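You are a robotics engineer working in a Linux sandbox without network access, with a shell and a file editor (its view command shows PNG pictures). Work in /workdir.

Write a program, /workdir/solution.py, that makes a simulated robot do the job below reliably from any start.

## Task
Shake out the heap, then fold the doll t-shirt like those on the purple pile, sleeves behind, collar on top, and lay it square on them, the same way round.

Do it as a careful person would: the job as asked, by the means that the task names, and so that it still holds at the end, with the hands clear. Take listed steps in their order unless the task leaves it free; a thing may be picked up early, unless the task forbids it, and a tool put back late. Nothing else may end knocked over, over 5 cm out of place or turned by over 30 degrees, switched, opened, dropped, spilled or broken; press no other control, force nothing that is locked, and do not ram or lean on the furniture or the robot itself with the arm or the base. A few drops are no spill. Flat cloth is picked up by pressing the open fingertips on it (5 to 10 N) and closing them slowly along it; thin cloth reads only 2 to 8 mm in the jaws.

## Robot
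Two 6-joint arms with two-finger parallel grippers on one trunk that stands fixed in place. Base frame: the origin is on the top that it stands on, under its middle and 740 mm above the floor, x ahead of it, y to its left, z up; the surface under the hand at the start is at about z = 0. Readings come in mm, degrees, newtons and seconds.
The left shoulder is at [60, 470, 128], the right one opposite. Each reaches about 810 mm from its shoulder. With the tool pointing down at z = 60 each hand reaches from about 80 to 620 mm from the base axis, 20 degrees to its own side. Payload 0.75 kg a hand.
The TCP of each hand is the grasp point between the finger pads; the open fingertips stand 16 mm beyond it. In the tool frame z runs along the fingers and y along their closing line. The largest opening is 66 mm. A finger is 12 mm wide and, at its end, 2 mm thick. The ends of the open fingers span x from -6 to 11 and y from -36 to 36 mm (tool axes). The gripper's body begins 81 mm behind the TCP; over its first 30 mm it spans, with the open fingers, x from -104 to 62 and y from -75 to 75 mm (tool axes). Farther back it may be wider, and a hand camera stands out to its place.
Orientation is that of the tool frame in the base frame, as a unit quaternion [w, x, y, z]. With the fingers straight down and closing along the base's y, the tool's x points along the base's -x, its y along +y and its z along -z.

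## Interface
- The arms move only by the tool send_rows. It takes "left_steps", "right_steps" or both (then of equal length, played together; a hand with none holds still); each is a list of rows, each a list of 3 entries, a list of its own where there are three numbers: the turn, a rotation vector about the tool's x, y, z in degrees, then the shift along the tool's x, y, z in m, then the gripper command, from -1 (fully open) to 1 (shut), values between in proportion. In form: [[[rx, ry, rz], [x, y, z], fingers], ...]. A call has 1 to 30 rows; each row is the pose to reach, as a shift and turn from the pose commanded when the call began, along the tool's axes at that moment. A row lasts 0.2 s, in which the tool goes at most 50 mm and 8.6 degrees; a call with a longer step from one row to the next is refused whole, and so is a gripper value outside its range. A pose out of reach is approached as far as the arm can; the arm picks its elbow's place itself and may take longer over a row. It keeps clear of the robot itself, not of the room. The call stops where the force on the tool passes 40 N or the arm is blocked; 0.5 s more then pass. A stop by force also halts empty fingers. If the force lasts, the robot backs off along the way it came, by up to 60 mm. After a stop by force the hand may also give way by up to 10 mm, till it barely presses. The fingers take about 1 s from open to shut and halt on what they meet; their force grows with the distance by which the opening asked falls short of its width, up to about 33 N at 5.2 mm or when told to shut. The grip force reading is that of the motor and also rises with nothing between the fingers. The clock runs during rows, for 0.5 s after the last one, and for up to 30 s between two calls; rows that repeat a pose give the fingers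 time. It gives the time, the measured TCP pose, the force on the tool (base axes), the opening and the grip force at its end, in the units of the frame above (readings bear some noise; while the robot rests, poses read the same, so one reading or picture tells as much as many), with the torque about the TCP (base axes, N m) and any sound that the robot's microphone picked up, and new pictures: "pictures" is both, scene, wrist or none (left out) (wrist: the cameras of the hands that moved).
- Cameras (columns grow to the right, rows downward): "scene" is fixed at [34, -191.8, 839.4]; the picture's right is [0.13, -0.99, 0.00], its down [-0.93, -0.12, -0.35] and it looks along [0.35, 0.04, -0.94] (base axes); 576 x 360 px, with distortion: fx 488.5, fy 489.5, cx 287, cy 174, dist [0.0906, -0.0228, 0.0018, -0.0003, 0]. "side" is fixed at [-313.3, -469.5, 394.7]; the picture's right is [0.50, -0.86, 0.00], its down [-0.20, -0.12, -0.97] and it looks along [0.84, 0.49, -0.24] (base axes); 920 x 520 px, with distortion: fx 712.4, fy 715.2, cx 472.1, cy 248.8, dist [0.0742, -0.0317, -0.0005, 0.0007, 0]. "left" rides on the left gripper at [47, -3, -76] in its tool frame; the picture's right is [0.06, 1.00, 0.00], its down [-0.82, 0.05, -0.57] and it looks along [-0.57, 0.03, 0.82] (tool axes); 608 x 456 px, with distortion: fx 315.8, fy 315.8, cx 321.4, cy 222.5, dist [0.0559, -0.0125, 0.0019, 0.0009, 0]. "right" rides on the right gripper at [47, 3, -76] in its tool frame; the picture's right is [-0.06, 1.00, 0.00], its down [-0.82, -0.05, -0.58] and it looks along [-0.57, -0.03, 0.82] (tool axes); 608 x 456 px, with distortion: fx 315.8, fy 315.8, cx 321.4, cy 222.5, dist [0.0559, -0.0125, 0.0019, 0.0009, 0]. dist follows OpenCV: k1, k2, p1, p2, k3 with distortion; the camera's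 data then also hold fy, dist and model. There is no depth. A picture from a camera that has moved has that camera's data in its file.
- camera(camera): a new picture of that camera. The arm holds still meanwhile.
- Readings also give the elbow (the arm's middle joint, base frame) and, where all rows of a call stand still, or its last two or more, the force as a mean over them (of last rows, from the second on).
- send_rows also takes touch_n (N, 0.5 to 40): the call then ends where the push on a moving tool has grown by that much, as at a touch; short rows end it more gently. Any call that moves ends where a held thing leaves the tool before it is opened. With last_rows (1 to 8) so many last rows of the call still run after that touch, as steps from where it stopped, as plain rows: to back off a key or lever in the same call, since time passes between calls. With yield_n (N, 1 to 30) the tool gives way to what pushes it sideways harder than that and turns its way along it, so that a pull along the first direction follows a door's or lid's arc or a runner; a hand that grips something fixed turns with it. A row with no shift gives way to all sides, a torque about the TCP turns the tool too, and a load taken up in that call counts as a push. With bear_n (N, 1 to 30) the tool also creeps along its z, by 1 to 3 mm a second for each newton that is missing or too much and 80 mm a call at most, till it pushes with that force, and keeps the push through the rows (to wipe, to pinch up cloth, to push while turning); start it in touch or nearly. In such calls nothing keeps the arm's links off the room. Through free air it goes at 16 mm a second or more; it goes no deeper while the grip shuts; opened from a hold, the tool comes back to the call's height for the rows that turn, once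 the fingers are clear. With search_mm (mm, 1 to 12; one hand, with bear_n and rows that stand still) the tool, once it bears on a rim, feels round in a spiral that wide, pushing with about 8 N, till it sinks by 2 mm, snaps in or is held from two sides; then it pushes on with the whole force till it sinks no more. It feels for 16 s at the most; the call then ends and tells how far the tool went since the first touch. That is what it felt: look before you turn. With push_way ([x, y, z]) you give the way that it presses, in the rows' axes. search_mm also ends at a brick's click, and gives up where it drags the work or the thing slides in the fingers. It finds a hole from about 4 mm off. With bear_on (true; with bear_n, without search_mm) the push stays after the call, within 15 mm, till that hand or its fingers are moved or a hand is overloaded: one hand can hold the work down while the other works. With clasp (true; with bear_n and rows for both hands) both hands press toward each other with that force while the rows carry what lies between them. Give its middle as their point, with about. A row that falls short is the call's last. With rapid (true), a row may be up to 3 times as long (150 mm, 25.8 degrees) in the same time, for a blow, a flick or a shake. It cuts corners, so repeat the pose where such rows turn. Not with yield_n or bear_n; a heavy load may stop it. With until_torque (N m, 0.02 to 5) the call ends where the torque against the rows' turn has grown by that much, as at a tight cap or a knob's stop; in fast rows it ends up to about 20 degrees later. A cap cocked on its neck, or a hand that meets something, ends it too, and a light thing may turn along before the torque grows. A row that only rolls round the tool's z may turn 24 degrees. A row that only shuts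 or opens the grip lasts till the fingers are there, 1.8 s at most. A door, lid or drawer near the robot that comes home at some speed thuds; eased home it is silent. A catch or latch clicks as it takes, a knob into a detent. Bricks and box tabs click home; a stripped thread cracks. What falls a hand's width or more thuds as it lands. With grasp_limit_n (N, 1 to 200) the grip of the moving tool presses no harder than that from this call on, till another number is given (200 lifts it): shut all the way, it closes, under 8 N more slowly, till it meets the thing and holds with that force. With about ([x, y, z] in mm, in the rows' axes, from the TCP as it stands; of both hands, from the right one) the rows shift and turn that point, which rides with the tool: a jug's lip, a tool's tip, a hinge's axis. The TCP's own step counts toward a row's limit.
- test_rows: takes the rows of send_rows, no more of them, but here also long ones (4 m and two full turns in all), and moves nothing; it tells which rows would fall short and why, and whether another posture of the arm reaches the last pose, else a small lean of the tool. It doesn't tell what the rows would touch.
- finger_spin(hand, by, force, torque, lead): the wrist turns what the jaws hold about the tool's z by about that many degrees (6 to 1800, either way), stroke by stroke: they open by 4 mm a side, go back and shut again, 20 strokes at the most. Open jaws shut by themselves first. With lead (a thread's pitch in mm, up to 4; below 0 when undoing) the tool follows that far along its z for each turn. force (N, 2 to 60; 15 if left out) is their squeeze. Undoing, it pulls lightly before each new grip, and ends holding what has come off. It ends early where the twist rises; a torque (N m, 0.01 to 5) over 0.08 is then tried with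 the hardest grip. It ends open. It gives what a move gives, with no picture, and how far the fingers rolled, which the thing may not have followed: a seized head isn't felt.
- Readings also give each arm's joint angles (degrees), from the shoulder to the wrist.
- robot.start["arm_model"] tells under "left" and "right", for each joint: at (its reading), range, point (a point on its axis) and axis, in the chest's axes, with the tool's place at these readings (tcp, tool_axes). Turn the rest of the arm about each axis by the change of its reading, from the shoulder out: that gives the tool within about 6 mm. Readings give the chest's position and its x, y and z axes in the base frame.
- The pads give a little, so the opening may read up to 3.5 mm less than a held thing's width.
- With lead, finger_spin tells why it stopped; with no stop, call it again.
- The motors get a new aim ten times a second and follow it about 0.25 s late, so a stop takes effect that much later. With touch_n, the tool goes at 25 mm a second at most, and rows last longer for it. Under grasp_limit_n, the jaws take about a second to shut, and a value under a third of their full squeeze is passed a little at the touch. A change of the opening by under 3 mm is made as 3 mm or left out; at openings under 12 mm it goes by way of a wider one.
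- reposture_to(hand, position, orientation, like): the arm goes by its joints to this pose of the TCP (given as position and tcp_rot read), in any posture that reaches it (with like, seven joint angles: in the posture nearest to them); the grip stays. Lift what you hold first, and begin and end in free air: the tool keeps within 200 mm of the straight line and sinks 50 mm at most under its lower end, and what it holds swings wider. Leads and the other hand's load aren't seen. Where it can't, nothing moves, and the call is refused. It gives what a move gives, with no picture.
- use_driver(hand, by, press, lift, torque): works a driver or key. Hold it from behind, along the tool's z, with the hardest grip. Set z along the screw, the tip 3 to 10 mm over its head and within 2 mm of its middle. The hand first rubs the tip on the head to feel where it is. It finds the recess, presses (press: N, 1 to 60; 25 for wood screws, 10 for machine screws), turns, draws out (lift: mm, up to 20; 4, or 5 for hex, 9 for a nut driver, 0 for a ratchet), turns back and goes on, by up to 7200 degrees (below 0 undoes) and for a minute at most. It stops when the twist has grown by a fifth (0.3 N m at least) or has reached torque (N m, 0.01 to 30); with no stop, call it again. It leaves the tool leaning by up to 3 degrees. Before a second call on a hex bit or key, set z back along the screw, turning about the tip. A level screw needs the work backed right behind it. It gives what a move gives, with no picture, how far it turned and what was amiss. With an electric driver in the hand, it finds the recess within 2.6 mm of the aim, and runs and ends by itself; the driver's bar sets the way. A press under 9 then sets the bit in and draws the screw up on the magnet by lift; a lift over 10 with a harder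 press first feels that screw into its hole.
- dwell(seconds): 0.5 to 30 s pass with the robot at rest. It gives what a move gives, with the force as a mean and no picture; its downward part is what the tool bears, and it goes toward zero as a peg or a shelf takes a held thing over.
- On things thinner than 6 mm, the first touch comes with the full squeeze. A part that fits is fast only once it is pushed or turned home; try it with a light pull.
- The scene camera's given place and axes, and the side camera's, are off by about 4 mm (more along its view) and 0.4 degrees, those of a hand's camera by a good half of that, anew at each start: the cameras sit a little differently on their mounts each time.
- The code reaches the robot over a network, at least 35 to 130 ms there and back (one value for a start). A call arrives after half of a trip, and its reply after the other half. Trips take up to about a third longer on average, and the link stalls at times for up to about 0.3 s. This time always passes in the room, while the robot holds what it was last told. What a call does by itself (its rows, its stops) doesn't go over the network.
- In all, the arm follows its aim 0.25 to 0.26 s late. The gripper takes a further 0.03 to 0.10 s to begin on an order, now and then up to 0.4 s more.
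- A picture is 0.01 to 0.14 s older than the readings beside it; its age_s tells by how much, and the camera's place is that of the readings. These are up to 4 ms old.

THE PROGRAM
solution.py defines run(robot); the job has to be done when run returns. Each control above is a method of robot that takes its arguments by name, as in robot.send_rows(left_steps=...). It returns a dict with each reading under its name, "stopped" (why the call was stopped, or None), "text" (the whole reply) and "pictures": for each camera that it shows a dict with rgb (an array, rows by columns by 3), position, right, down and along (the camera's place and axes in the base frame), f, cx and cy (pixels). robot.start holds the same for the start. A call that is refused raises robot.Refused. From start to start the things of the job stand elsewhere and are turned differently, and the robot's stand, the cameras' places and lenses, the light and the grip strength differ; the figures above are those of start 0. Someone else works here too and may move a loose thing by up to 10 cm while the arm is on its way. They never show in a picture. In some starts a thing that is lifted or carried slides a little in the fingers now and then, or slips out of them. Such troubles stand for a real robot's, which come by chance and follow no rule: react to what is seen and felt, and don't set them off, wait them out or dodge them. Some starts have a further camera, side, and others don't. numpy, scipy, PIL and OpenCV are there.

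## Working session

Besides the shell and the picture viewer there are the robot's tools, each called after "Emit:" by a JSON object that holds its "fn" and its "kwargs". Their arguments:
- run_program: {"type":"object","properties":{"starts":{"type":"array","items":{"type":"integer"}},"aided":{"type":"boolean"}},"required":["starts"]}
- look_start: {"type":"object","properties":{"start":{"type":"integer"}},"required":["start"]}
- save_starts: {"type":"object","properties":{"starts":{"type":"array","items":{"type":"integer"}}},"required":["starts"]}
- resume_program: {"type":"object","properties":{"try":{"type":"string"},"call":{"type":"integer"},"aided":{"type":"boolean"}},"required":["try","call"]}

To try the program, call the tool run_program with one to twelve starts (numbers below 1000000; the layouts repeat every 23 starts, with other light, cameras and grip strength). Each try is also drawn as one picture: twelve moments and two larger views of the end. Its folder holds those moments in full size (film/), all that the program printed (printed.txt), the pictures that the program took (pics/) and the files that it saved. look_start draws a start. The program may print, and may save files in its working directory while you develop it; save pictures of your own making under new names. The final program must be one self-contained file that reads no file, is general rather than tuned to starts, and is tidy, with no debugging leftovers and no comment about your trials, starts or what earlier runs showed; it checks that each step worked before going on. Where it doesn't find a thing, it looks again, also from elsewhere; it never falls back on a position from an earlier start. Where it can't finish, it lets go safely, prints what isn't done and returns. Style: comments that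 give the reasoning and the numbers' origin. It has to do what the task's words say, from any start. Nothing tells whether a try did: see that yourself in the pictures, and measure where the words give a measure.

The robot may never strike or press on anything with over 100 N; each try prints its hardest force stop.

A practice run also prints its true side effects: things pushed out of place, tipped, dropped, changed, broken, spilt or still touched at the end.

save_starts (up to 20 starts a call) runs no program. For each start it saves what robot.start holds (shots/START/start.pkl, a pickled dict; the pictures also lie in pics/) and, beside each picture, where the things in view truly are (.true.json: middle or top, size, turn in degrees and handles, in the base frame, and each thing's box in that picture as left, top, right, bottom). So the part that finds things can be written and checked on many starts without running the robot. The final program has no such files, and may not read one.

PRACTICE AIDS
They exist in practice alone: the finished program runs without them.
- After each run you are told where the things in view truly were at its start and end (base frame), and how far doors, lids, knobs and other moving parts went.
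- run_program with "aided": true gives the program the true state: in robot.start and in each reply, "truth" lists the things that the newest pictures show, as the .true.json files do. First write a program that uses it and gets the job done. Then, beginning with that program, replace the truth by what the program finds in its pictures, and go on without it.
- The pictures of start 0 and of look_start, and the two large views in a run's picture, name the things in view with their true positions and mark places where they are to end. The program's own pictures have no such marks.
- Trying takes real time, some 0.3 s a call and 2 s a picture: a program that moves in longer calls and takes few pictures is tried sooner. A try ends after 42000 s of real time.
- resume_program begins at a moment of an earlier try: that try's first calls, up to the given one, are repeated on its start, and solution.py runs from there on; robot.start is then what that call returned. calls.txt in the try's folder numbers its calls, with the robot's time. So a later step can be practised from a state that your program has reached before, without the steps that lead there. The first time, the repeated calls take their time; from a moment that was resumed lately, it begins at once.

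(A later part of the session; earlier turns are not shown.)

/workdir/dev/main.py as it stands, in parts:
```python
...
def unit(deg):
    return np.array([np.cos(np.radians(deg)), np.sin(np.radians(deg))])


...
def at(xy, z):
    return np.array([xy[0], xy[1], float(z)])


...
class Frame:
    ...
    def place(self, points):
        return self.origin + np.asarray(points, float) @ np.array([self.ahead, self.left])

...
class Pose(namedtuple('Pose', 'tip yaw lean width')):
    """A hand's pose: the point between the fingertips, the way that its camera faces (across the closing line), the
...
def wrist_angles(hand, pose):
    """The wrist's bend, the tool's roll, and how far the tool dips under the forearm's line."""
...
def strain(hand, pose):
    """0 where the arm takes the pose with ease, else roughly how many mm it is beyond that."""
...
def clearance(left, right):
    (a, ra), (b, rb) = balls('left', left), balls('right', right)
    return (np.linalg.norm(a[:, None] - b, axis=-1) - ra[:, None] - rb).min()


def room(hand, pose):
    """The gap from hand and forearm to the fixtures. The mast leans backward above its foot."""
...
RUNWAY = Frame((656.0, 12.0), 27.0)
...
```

View /workdir/view/a.png

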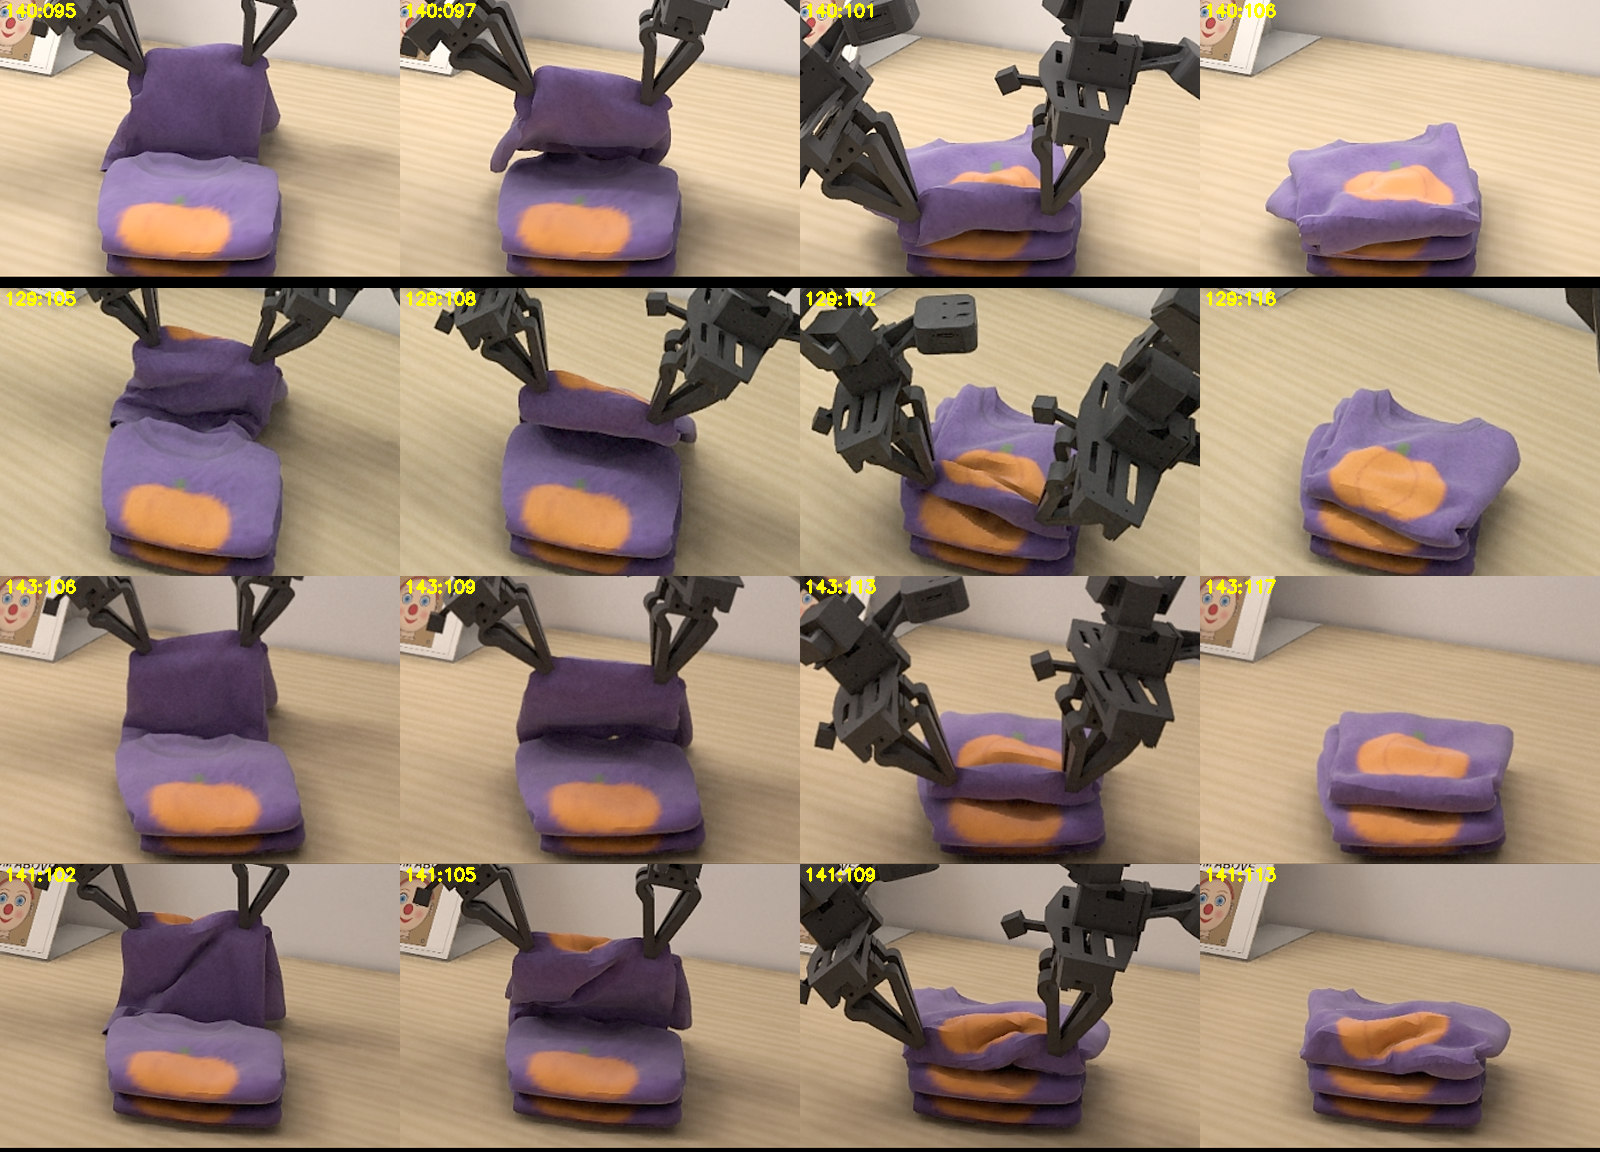

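```bash
cd /workdir && python3 - <<'EOF'
import numpy as np
S={}; exec(open('/workdir/dev/main.py').read(),S); globals().update(S)
for name,a,z,sp in (('waist',-182,5,0),('mid',-400,104,7),('end',-525,55,7)):
    print(name)
    Ls=[Pose(at(RUNWAY.place([a,43+sp]),z),-63.,t*unit(-63),52.) for t in (15,20,25,30,35,40)]
    Rs=[Pose(at(RUNWAY.place([a,-48-sp]),z),-63.,-t*unit(-63),52.) for t in (5,10,15,20,25,30)]
    print(' L strain/room/angles',[(round(strain('left',p)),round(room('left',p)),wrist_angles('left',p).round().astype(int).tolist()) for p in Ls])
    print(' R',[(round(strain('right',p)),wrist_angles('right',p).round().astype(int).tolist()) for p in Rs])
    print(' clr',[[round(clearance(l,r)) for r in Rs] for l in Ls])
EOF
grep -h "grasp" runs/037_start1{29,40,41}/log.txt | awk 'NR%4==0' | cut -c1-120; grep -B8 -A3 "TEXT stopped" runs/037_start148/log.txt | cut -c1-150
```

```text
waist
 L strain/room/angles [(56, 70, [78, 14, 77]), (0, 65, [63, 16, 63]), (0, 62, [52, 18, 52]), (0, 54, [43, 21, 42]), (0, 47, [34, 26, 33]), (0, 41, [26, 34, 24])]
 R [(0, [82, 99, 81]), (0, [81, 96, 76]), (0, [79, 93, 72]), (0, [79, 90, 67]), (0, [78, 87, 62]), (0, [78, 84, 57])]
 clr [[-29, -15, -3, -3, 0, 5], [-16, -2, 5, 7, 11, 17], [-3, 12, 14, 17, 22, 29], [11, 21, 24, 28, 34, 41], [26, 30, 34, 39, 46, 53], [36, 39, 44, 50, 57, 65]]
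mid
 L strain/room/angles [(41, 158, [93, -7, 90]), (3, 164, [74, -8, 74]), (0, 165, [63, -9, 62]), (0, 165, [53, -10, 52]), (0, 160, [43, -12, 43]), (0, 153, [35, -15, 34])]
 R [(0, [69, 102, 68]), (0, [67, 97, 65]), (0, [67, 92, 62]), (0, [67, 86, 59]), (0, [67, 81, 55]), (0, [68, 76, 51])]
 clr [[-15, -1, 1, 3, 8, 14], [-3, 9, 11, 15, 20, 27], [11, 19, 22, 27, 33, 40], [25, 29, 33, 38, 45, 52], [36, 39, 44, 50, 57, 65], [46, 50, 56, 62, 70, 78]]
end
 L strain/room/angles [(83, 61, [88, -19, 90]), (45, 58, [80, -20, 78]), (2, 61, [64, -23, 63]), (0, 55, [54, -26, 52]), (0, 47, [45, -31, 42]), (0, 40, [37, -37, 33])]
 R [(0, [55, 108, 55]), (0, [54, 100, 53]), (0, [54, 91, 50]), (0, [54, 83, 47]), (0, [55, 75, 45]), (0, [57, 67, 42])]
 clr [[-15, -1, 1, 3, 8, 14], [-3, 9, 11, 15, 20, 27], [11, 19, 22, 27, 33, 40], [25, 29, 33, 38, 45, 52], [36, 39, 44, 50, 57, 65], [46, 50, 56, 62, 70, 78]]
 grasp [('left', ([479, -28]), -61, ([ 17, -30])), ('right', ([ 522, -104]), -61, ([-12,  22]))]
 grasp [('left', ([465, -39]), -66, ([ 16, -37])), ('right', ([ 502, -122]), -66, ([-6, 14]))]
 grasp [('left', ([473, -29]), -64, ([ 18, -36])), ('right', ([ 517, -117]), -64, ([-2,  4]))]
PILE [ 296 -239] 55.0 3.0 1.0
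  true rel [([-7,  1, -1])]
  off [-2  4  7] with [2 2] -4.0
  plan 500.8 [(3, 274, -80)]
 down [2 4 2]
  e [-3  2  5] 9.2
  e [-9 15  7] 10.5
  e [-6 24  8] 21.5
   TEXT stopped in row 5 (right hand): the force on the tool passed  [ 1 -0 -0] [ 384 -265   32]
  e [-15  59   9] 0.9
  e [-24 105   9] 0.9
  e [-23 151   9] 0.9
```

```bash
cd /workdir && wc -l dev/main.py && ls dev
```

```text
1075 dev/main.py
a27.py
build.sh
cat.sh
cmp.py
core.py
core_old.py
cover.py
dbg.py
dbg2.py
dry.py
dryall.sh
e1.py
e2.py
e3.py
e4.py
e5.py
e6.py
e7.py
e8.py
e9.py
e_halve.py
e_halve2.py
e_var.py
ends.py
f1.py
f3.py
f4.py
f7.py
f8.py
f9.py
fake.py
geo.py
halves.py
job.py
job_014.py
laid.py
lay3.py
leaf.py
lib0.py
list.py
looks.py
main.py
main_031.py
main_032.py
main_036.py
main_037.py
mk.py
mont.py
p1.py
push.py
sheet.py
show.py
sides.py
stages.py
sym.py
t1.py
t2.py
t3.py
t4.py
t5.py
t6.py
tail.py
tops.py
topv.py
x1.py
x2.py
x3.py
x4.py
x5.py
x6.py
x7.py
x8.py
x9.py
```

```bash
cd /workdir && sed -n 1,420p dev/main.py
```

```text
"""Shake out a doll t-shirt, fold it like those on the pile and lay it square on them.

The heap is lifted by its sleeves, shaken, laid face up and smoothed. Both sides are tucked under, which leaves a strip
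with the sleeves behind. The strip is then lifted at its waist and drawn over the pile, which halves it, collar on top.
Folds in this cloth spring open unless two hands lead them, and the left hand cannot reach the pile's place, so the
pile is pushed to the strip for that step and pushed back afterwards.

Lengths are in mm and angles in degrees, in the base frame, unless a comment says otherwise.
"""
from collections import namedtuple

import cv2
import numpy as np
from scipy.spatial.transform import Rotation as Rot

#DEBUG


class Halt(Exception):
    """A step did not work."""


class Missed(Halt):
    """A pinch did not find the cloth. Nothing has been lifted, so a new look and another try may do."""


# ---------------------------------------------------------------- geometry
UP = np.array([0.0, 0.0, 1.0])
NIL = np.zeros(2)


def unit(deg):
    return np.array([np.cos(np.radians(deg)), np.sin(np.radians(deg))])


def heading(v):
    return float(np.degrees(np.arctan2(v[1], v[0])))


def wrap(deg):
    return (deg + 180.0) % 360.0 - 180.0


def at(xy, z):
    return np.array([xy[0], xy[1], float(z)])


def leaning(lean):
    return cv2.Rodrigues(np.radians([lean[1], -lean[0], 0.0]))[0]


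class Frame:
    """A place on the table. For a shirt, ahead is the way from hem to collar; its coordinates are (ahead, left)."""

    def __init__(self, origin, angle):
        self.origin, self.angle = np.array(origin, float), wrap(angle)
        self.ahead, self.left = unit(angle), unit(angle + 90.0)

    def place(self, points):
        return self.origin + np.asarray(points, float) @ np.array([self.ahead, self.left])

    def local(self, points):
        return (np.asarray(points, float) - self.origin) @ np.array([self.ahead, self.left]).T

    def toward(self, other, part):
        return Frame(self.origin + part * (other.origin - self.origin), self.angle + part * wrap(other.angle - self.angle))

    def miss(self, other):
        """How far the other frame is off: ahead, to the left and in angle."""
        return np.append(self.local(other.origin), wrap(other.angle - self.angle))


class Pose(namedtuple('Pose', 'tip yaw lean width')):
    """A hand's pose: the point between the fingertips, the way that its camera faces (across the closing line), the
    tilt from straight down as a vector toward where the fingers point, and the opening."""

    @property
    def axes(self):
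        c, s = unit(self.yaw)
        return leaning(self.lean) @ np.array([[-c, -s, 0.0], [-s, c, 0.0], [0.0, 0.0, -1.0]])

    def but(self, **changes):
        return self._replace(**changes)

    def shifted(self, xy, z=0.0):
        return self.but(tip=self.tip + at(xy, z))

    def raised(self, z):
        return self.shifted(NIL, z)

    def toward(self, other, part):
        return Pose(*(a + part * (b - a) for a, b in zip(self[:3], other[:3])), other.width)


# ---------------------------------------------------------------- the arms and their room
HANDS = ('left', 'right')
TIP, WIDEST = 16.0, 66.0  # fingertips beyond the TCP, and the largest opening, as specified
SHOULDER = {'left': np.array([60.0, 470.0, 128.0]), 'right': np.array([60.0, -470.0, 128.0])}
UPPER_ARM, FOREARM, HAND = 306.0, 300.0, 216.0  # link lengths of the arm model; HAND is wrist to fingertips
# Balls (centre in tool axes from the fingertips, radius) that cover fingers, rail, camera, motor and wrist.
HAND_BALLS = np.array([[0, 0, -20, 18], [0, 20, -60, 25], [0, -20, -60, 25], [0, 48, -108, 30], [0, -48, -108, 30],
                       [0, 0, -115, 42], [52, 0, -92, 18], [-95, 0, -135, 38], [0, 0, -170, 42], [0, 0, -216, 48]], float)
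# The workplace's fixtures: its two walls, the foot of the mast at the origin, the right arm's base plate, and the near
# corner of the leaflet, which stands before the back wall at 61 degrees.
BACK_WALL, SIDE_WALL, MAST_FOOT, BASE_PLATE, LEAFLET = 690.0, -630.0, 55.0, 118.0, (490.0, 122.0)


def radial(hand, xy):
    return heading(np.asarray(xy[:2]) - SHOULDER[hand][:2])


def elbow_of(hand, wrist):
    d = wrist - SHOULDER[hand]
    r, span = np.hypot(d[0], d[1]), np.linalg.norm(d)
    cosine = (span ** 2 + UPPER_ARM ** 2 - FOREARM ** 2) / (2 * span * UPPER_ARM)
    rise = np.arctan2(d[2], r) + np.arccos(np.clip(cosine, -1, 1))
    return SHOULDER[hand] + UPPER_ARM * at(d[:2] / r * np.cos(rise), np.sin(rise))


def wrist_angles(hand, pose):
    """The wrist's bend, the tool's roll, and how far the tool dips under the forearm's line."""
    _, closing, along = pose.axes.T
    wrist = pose.tip - HAND * along
    forearm = (wrist - elbow_of(hand, wrist)) / FOREARM
    dip = along @ np.cross(at(unit(radial(hand, wrist) + 90.0), 0.0), forearm)
    hinge = np.cross(forearm, along)
    return np.degrees([np.arccos(np.clip(along @ forearm, -1, 1)),
                       np.arctan2(np.cross(hinge, closing) @ along, hinge @ closing), np.arcsin(np.clip(dip, -1, 1))])


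def strain(hand, pose):
    """0 where the arm takes the pose with ease, else roughly how many mm it is beyond that."""
    axes = pose.axes
    wrist = pose.tip - HAND * axes[:, 2]
    elbow = elbow_of(hand, wrist)
    bend, _, dip = wrist_angles(hand, pose)
    lowest = (pose.tip[2] + HAND_BALLS[3:, :3] @ axes[2] - HAND_BALLS[3:, 3]).min()
    excess = (np.linalg.norm(wrist - SHOULDER[hand]) - 585.0,  # 20 short of the stretched arm
              150.0 - np.linalg.norm((wrist - SHOULDER[hand])[:2]),  # nearer, the hand meets its own arm
              4.0 * (bend - 120.0),  # the wrist's stop
              4.0 * (15.0 - dip),  # near a straight wrist the forearm spins round
              -512.0 - elbow[1], 240.0 - elbow[2],  # the elbow stays off the side wall and over the things on the table
              22.0 - lowest)  # the hand's body stays over the cloth
    return sum(max(0.0, e) for e in excess)


def eased(hand, pose):
    """The pose, leant toward or away from the shoulder just enough to be in easy reach."""
    least = strain(hand, pose)
    best, outward = pose, unit(radial(hand, pose.tip))
    for extra in sorted(np.arange(-50.0, 76.0, 1.5), key=abs):
        if least == 0:
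            break
        option = pose.but(lean=pose.lean + extra * outward)
        excess = strain(hand, option)
        if excess < least:
            least, best = excess, option
    return best


def balls(hand, pose):
    centres = pose.tip + HAND_BALLS[:, :3] @ pose.axes.T
    forearm = np.linspace(centres[-1], elbow_of(hand, centres[-1]), 5)[1:]
    return np.vstack([centres, forearm]), np.append(HAND_BALLS[:, 3], [38.0] * 4)


def clearance(left, right):
    (a, ra), (b, rb) = balls('left', left), balls('right', right)
    return (np.linalg.norm(a[:, None] - b, axis=-1) - ra[:, None] - rb).min()


def room(hand, pose):
    """The gap from hand and forearm to the fixtures. The mast leans backward above its foot."""
    centres, radii = balls(hand, pose)
    x, y, z = centres.T
    mast = np.hypot(x + 0.25 * np.maximum(z - 100.0, 0.0), y) - MAST_FOOT
    leaflet = np.maximum(0.87 * (LEAFLET[0] - x) + 0.49 * z, LEAFLET[1] - y)
    return (np.min([mast, leaflet, y - SIDE_WALL, BACK_WALL - x], axis=0) - radii).min()


def rows_between(a, b, step, turn):
    ra, rb = a.axes, b.axes
    shift = np.linalg.norm(b.tip - a.tip - TIP * (rb[:, 2] - ra[:, 2]))
    return max(1, int(np.ceil(max(shift / step, np.degrees(Rot.from_matrix(ra.T @ rb).magnitude()) / turn))))


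class Arms:
    """Moves the hands through poses. Rows count from the commanded pose, so that pose is tracked here."""

    def __init__(self, robot):
        self.robot = robot
        self.reading = dict(robot.start)
        self.pose = {hand: self.measured(hand) for hand in HANDS}
        self.offset = {hand: NIL for hand in HANDS}  # from a place on the scene camera's map to where the hand finds it

    def width(self, hand):
        return self.reading[hand + '_grip_width']

    def measured(self, hand):
        w, x, y, z = self.reading[hand + '_tcp_rot']
        axes = Rot.from_quat([x, y, z, w]).as_matrix()
        tip = np.array(self.reading[hand + '_position']) + TIP * axes[:, 2]
        lean = np.degrees(np.arccos(np.clip(-axes[2, 2], -1, 1))) * unit(heading(axes[:, 2]))
        yaw = heading(leaning(lean).T @ axes[:, 1]) - 90.0
        return Pose(tip, radial(hand, tip) + wrap(yaw - radial(hand, tip)), lean, self.width(hand))

    def picture(self, camera):
        reply = self.robot.camera(camera=camera)
        self.reading.update(reply)
        return reply['pictures'][camera]

    def steps(self, hand, poses):
        base = self.pose[hand].axes
        origin = self.pose[hand].tip - TIP * base[:, 2]
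        return [[np.degrees(Rot.from_matrix(base.T @ pose.axes).as_rotvec()).tolist(),
                 (base.T @ (pose.tip - TIP * pose.axes[:, 2] - origin) / 1000.0).tolist(),
                 float(np.clip(1.0 - 2.0 * pose.width / WIDEST, -1, 1))] for pose in poses]

    def play(self, rows, **options):
        """Send one pose a row for each hand; False where the robot stopped early."""
        audit(self, rows)
        for first in range(0, len(next(iter(rows.values()))), 30):
            batch = {hand: poses[first:first + 30] for hand, poses in rows.items()}
            try:
                reply = self.robot.send_rows(**{hand + '_steps': self.steps(hand, batch[hand]) for hand in batch}, **options)
            except self.robot.Refused as why:
                raise Halt(f'a move was refused: {why}')
            self.reading.update(reply)
            note(reply)
            cut_short = reply['stopped'] or 'out of reach' in reply['text']
            for hand, poses in batch.items():
                began, self.pose[hand] = self.pose[hand], poses[-1]
                if cut_short:
                    self.pose[hand] = self.measured(hand).but(width=poses[0].width)
                elif 'bear_n' in options:  # the command has crept along its way to about 7 mm below the touch
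                    way = began.axes @ options['push_way']
                    self.pose[hand] = poses[-1].but(tip=poses[-1].tip - way * (self.lag(hand)[2] + 7.0) / way[2])
            if cut_short:
                return False
        return True

    def attempt(self, ways, step=45.0, rest=0, **options):
        """Go through each hand's poses, leg by leg together, at most step mm and 8.4 degrees a row."""
        rows = {hand: [self.pose[hand]] for hand in ways}
        for leg in range(max(len(way) for way in ways.values())):
            start = {hand: rows[hand][-1] for hand in ways}
            goal = {hand: eased(hand, way[min(leg, len(way) - 1)]) for hand, way in ways.items()}
            count = max(max(rows_between(start[hand], goal[hand], 0.95 * step, 7.5),
                            int(abs(goal[hand].yaw - start[hand].yaw) / 7.5)) for hand in ways)
            for part in np.arange(1, count + 1) / count:
                last = {hand: rows[hand][-1] for hand in ways}
                aim = {hand: eased(hand, start[hand].toward(goal[hand], part)) for hand in ways}
                pieces = max(rows_between(last[hand], aim[hand], step, 8.4) for hand in ways)
                for hand in ways:
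                    rows[hand] += [last[hand].toward(aim[hand], (k + 1) / pieces) for k in range(pieces)]
        return self.play({hand: poses[1:] + poses[-1:] * rest for hand, poses in rows.items()}, **options)

    def move(self, ways, **options):
        if not self.attempt(ways, **options):
            raise Halt('a move was stopped: ' + str(self.reading['stopped'] or 'out of reach'))

    def lag(self, hand):
        return self.pose[hand].tip - self.measured(hand).tip

    def allowing(self, ways):
        """The soft joints sag and trail, at full reach by 30 mm: these ways with as much added as the hands are now off."""
        return {hand: [pose.but(tip=pose.tip + np.clip(self.lag(hand), -40, 40)) for pose in way] for hand, way in ways.items()}

    def press(self, rows, force):
        """Play rows while the fingertips bear down on what is under them."""
        down = np.mean([self.pose[hand].axes.T @ -UP for hand in rows], axis=0)
        return self.play(rows, bear_n=force, push_way=(down / np.linalg.norm(down)).tolist())

    def pinch(self, hands):
        """Gather flat cloth: a second to build up 7 N, then close slowly, with a slight shift that keeps rows short."""
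        for hand in hands:  # one at a time, as a call has one way to press for both
            self.press({hand: [self.pose[hand]] * 5}, 7.0)
        parts = [0.0, 0.0, 0.14, 0.28, 0.42, 0.56, 0.68] + [1.0] * 4
        poses = {hand: self.pose[hand] for hand in hands}
        if not self.press({hand: [pose.shifted((4.0 * part - 2.0) * unit(pose.yaw + 90.0)).but(width=(1 - part) * pose.width)
                                  for part in parts] for hand, pose in poses.items()}, 7.0):
            self.press({hand: [self.pose[hand].but(width=0.0)] * 5 for hand in hands}, 7.0)


# Out of the scene camera's sight of the working area; ALOFT also bares the right side, where the pile lies.
PARK = {'left': Pose(np.array([300.0, 390.0, 190.0]), -20.0, NIL, 44.0),
        'right': Pose(np.array([380.0, -480.0, 190.0]), 0.0, NIL, 44.0)}
ALOFT = Pose(np.array([450.0, -505.0, 360.0]), 0.0, np.array([45.0, 0.0]), WIDEST)


def park(arms, aloft=False):
    """Rise over everything on the table (the full pile is 75 high), then draw aside, the left hand round the leaflet."""
    ways = {hand: [pose.but(tip=at(pose.tip, max(pose.tip[2], 95.0)))] for hand, pose in arms.pose.items()}
    if arms.pose['left'].tip[0] > LEAFLET[0] - 40.0:
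        ways['left'].append(ways['left'][0].but(tip=at(np.array(LEAFLET) - 60.0, 140.0)))
    goals = dict(PARK, right=ALOFT) if aloft else PARK
    arms.move({hand: way + [goals[hand]] for hand, way in ways.items()}, step=48)


# ---------------------------------------------------------------- seeing: pictures become maps of the table
CELL = 2.0
ORIGIN = np.array([0.0, -660.0])
GRID = np.stack(np.meshgrid(np.arange(370) * CELL, np.arange(500) * CELL, indexing='ij'), -1) + ORIGIN
NOTHING = np.zeros(GRID.shape[:2], bool)


def project(picture, points):
    d = points - picture['position']
    depth = d @ picture['along']
    x, y = d @ picture['right'] / np.maximum(depth, 1), d @ picture['down'] / np.maximum(depth, 1)
    k1, k2, p1, p2, k3 = picture.get('dist', np.zeros(5))
    r2 = np.minimum(x * x + y * y, 2.5)  # farther out the lens's polynomial would fold back into the picture
    gain = 1 + r2 * (k1 + r2 * (k2 + r2 * k3))
    u = picture['cx'] + picture['f'] * (x * gain + 2 * p1 * x * y + p2 * (r2 + 2 * x * x))
    v = picture['cy'] + picture.get('fy', picture['f']) * (y * gain + p1 * (r2 + 2 * y * y) + 2 * p2 * x * y)
    return np.where(depth > 1, u, -1).astype(np.float32), v.astype(np.float32)


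class View:
    """What a picture shows of a level plane at this height. Cells that are neither cloth nor wood are unknown."""
    LAYERS = ('purple', 'orange', 'cloth', 'wood')

    def __init__(self, picture, height, offset=NIL, hidden=NOTHING):
        self.camera, self.height = np.array(picture['position']), height
        u, v = project(picture, np.dstack([GRID + offset, np.full(GRID.shape[:2], height)]))
        rgb = cv2.GaussianBlur(picture['rgb'].astype(np.float32), (0, 0), 0.6)
        self.inside = (u >= 0) & (v >= 0) & (u <= rgb.shape[1] - 1) & (v <= rgb.shape[0] - 1)
        # Ratios of colours do not change with shade. log(blue / green) is about 0.5 on the cloth, 0 on the robot,
        # -0.3 on the wood and below -0.5 on the print; log(red / blue) is 0.5 on the wood and over 0.9 on the print.
        tone = np.log(cv2.remap(rgb, u, v, cv2.INTER_LINEAR) + 4.0)
        blue, red, shown = tone[..., 2] - tone[..., 1], tone[..., 0] - tone[..., 1], self.inside & ~hidden
        self.purple = shown & (blue > 0.14) & (red > 0.08)
        self.orange = shown & (blue < -0.42) & (red - blue > 0.84)
        self.cloth = self.purple | self.orange | (shown & (red > 0.36))
        self.wood = shown & ~self.cloth & (blue < -0.12) & (tone[..., 1] > np.log(64.0))

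    @property
    def known(self):
        return self.cloth | self.wood

    def fill(self, other):
        for layer in self.LAYERS + ('inside',):
            setattr(self, layer, np.where(self.inside, getattr(self, layer), getattr(other, layer)))


def sample(field, points):
    index = np.clip(np.round((points - ORIGIN) / CELL).astype(int), 0, np.array(field.shape) - 1)
    return field[index[..., 0], index[..., 1]]


def depth_map(mask, known=True):
    """Distance to the mask's edge, positive inside. Borders with unknown cells do not count as its edge."""
    inside, outside = (cv2.distanceTransform(m.astype(np.uint8), cv2.DIST_L2, 5) for m in (mask | np.logical_not(known), ~mask))
    return CELL * np.clip(np.where(mask, inside, -outside), -100, 100)


def blobs(mask, least):
    """The mask's connected parts of at least this area, largest first, without specks and holes."""
    mask = cv2.morphologyEx(mask.astype(np.uint8), cv2.MORPH_OPEN, cv2.getStructuringElement(cv2.MORPH_ELLIPSE, (5, 5)))
    contours = sorted(cv2.findContours(mask, cv2.RETR_EXTERNAL, cv2.CHAIN_APPROX_NONE)[0], key=cv2.contourArea, reverse=True)
    return [cv2.drawContours(np.zeros_like(mask), [contour], -1, 1, -1) > 0
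            for contour in contours if cv2.contourArea(contour) * CELL ** 2 >= least]


def purple_things(view):
    return [blob for blob in blobs(view.cloth, 3000.0) if (view.purple & blob).sum() > 0.4 * blob.sum()]


def outline(mask):
    contour = max(cv2.findContours(mask.astype(np.uint8), cv2.RETR_EXTERNAL, cv2.CHAIN_APPROX_NONE)[0], key=len)
    return contour[:, 0, ::-1] * CELL + ORIGIN


def offset_between(view, other, xy, radius, reach):
    """The shift from where one view has the purple round xy to where the other has it, and how well they then agree.

    Arms and cameras are each off by some mm. A hand's camera shares its hand's error, so its view is the one to aim by.
    """
    cells = int(reach / CELL)
    seen = (2 * other.purple.astype(np.float32) - 1) * other.known * (np.linalg.norm(GRID - xy[:2], axis=-1) < radius)
    i, j = np.nonzero(seen)
    if not len(i):
        return NIL, 0.0
    expected = np.pad(np.clip(depth_map(view.purple, view.known) / 4.0, -1, 1) * view.known, cells).astype(np.float32)
    window = np.s_[i.min():i.max() + 1 + 2 * cells, j.min():j.max() + 1 + 2 * cells]
    seen = seen[i.min():i.max() + 1, j.min():j.max() + 1]
    overlap = cv2.matchTemplate(np.abs(expected[window]), np.abs(seen), cv2.TM_CCORR)
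    score = cv2.matchTemplate(expected[window], seen, cv2.TM_CCORR) / np.maximum(overlap, 0.3 * len(i))
    shifts = -CELL * np.stack(np.meshgrid(*[np.arange(-cells, cells + 1)] * 2, indexing='ij'), -1)
    # Along a straight edge all shifts fit alike; the small price on length then picks the shortest.
    best = np.unravel_index(np.argmax(score - 0.09 * (shifts ** 2).sum(-1) / reach ** 2), score.shape)
    return shifts[best], float(score[best])


def overlook(arms, hand, spot):
    """A picture of the spot by the hand's camera, which sees it 24 degrees off the tool's axis, just over the fingers."""
    out, distance = radial(hand, spot), np.linalg.norm(spot - SHOULDER[hand][:2])
    stand = np.clip(distance - 100.0, 260.0, 560.0)
    lean = np.degrees(np.arctan2(distance - stand, 210.0)) - 24.0
    arms.move({hand: [Pose(at(SHOULDER[hand][:2] + stand * unit(out), 210.0), out, lean * unit(out), WIDEST)]}, step=48)
    return arms.picture(hand)


# ---------------------------------------------------------------- seeing: patterns fitted to the maps
def mirrored(side):
    return [(a, -b) for a, b in reversed(side)]


def edge_points(line):
    """Points and outward normals along a line that runs anticlockwise round the cloth."""
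    points, normals = [], []
    for a, b in zip(np.array(line[:-1], float), np.array(line[1:], float)):
        length = np.linalg.norm(b - a)
        count = max(2, int(length / 10))
        points += [a + (b - a) * (k + 0.5) / count for k in range(count)]
        normals += [np.array([b[1] - a[1], a[0] - b[0]]) / length] * count
    return np.array(points), np.array(normals)


def fit_edges(parts, centre, reach, angles):
```

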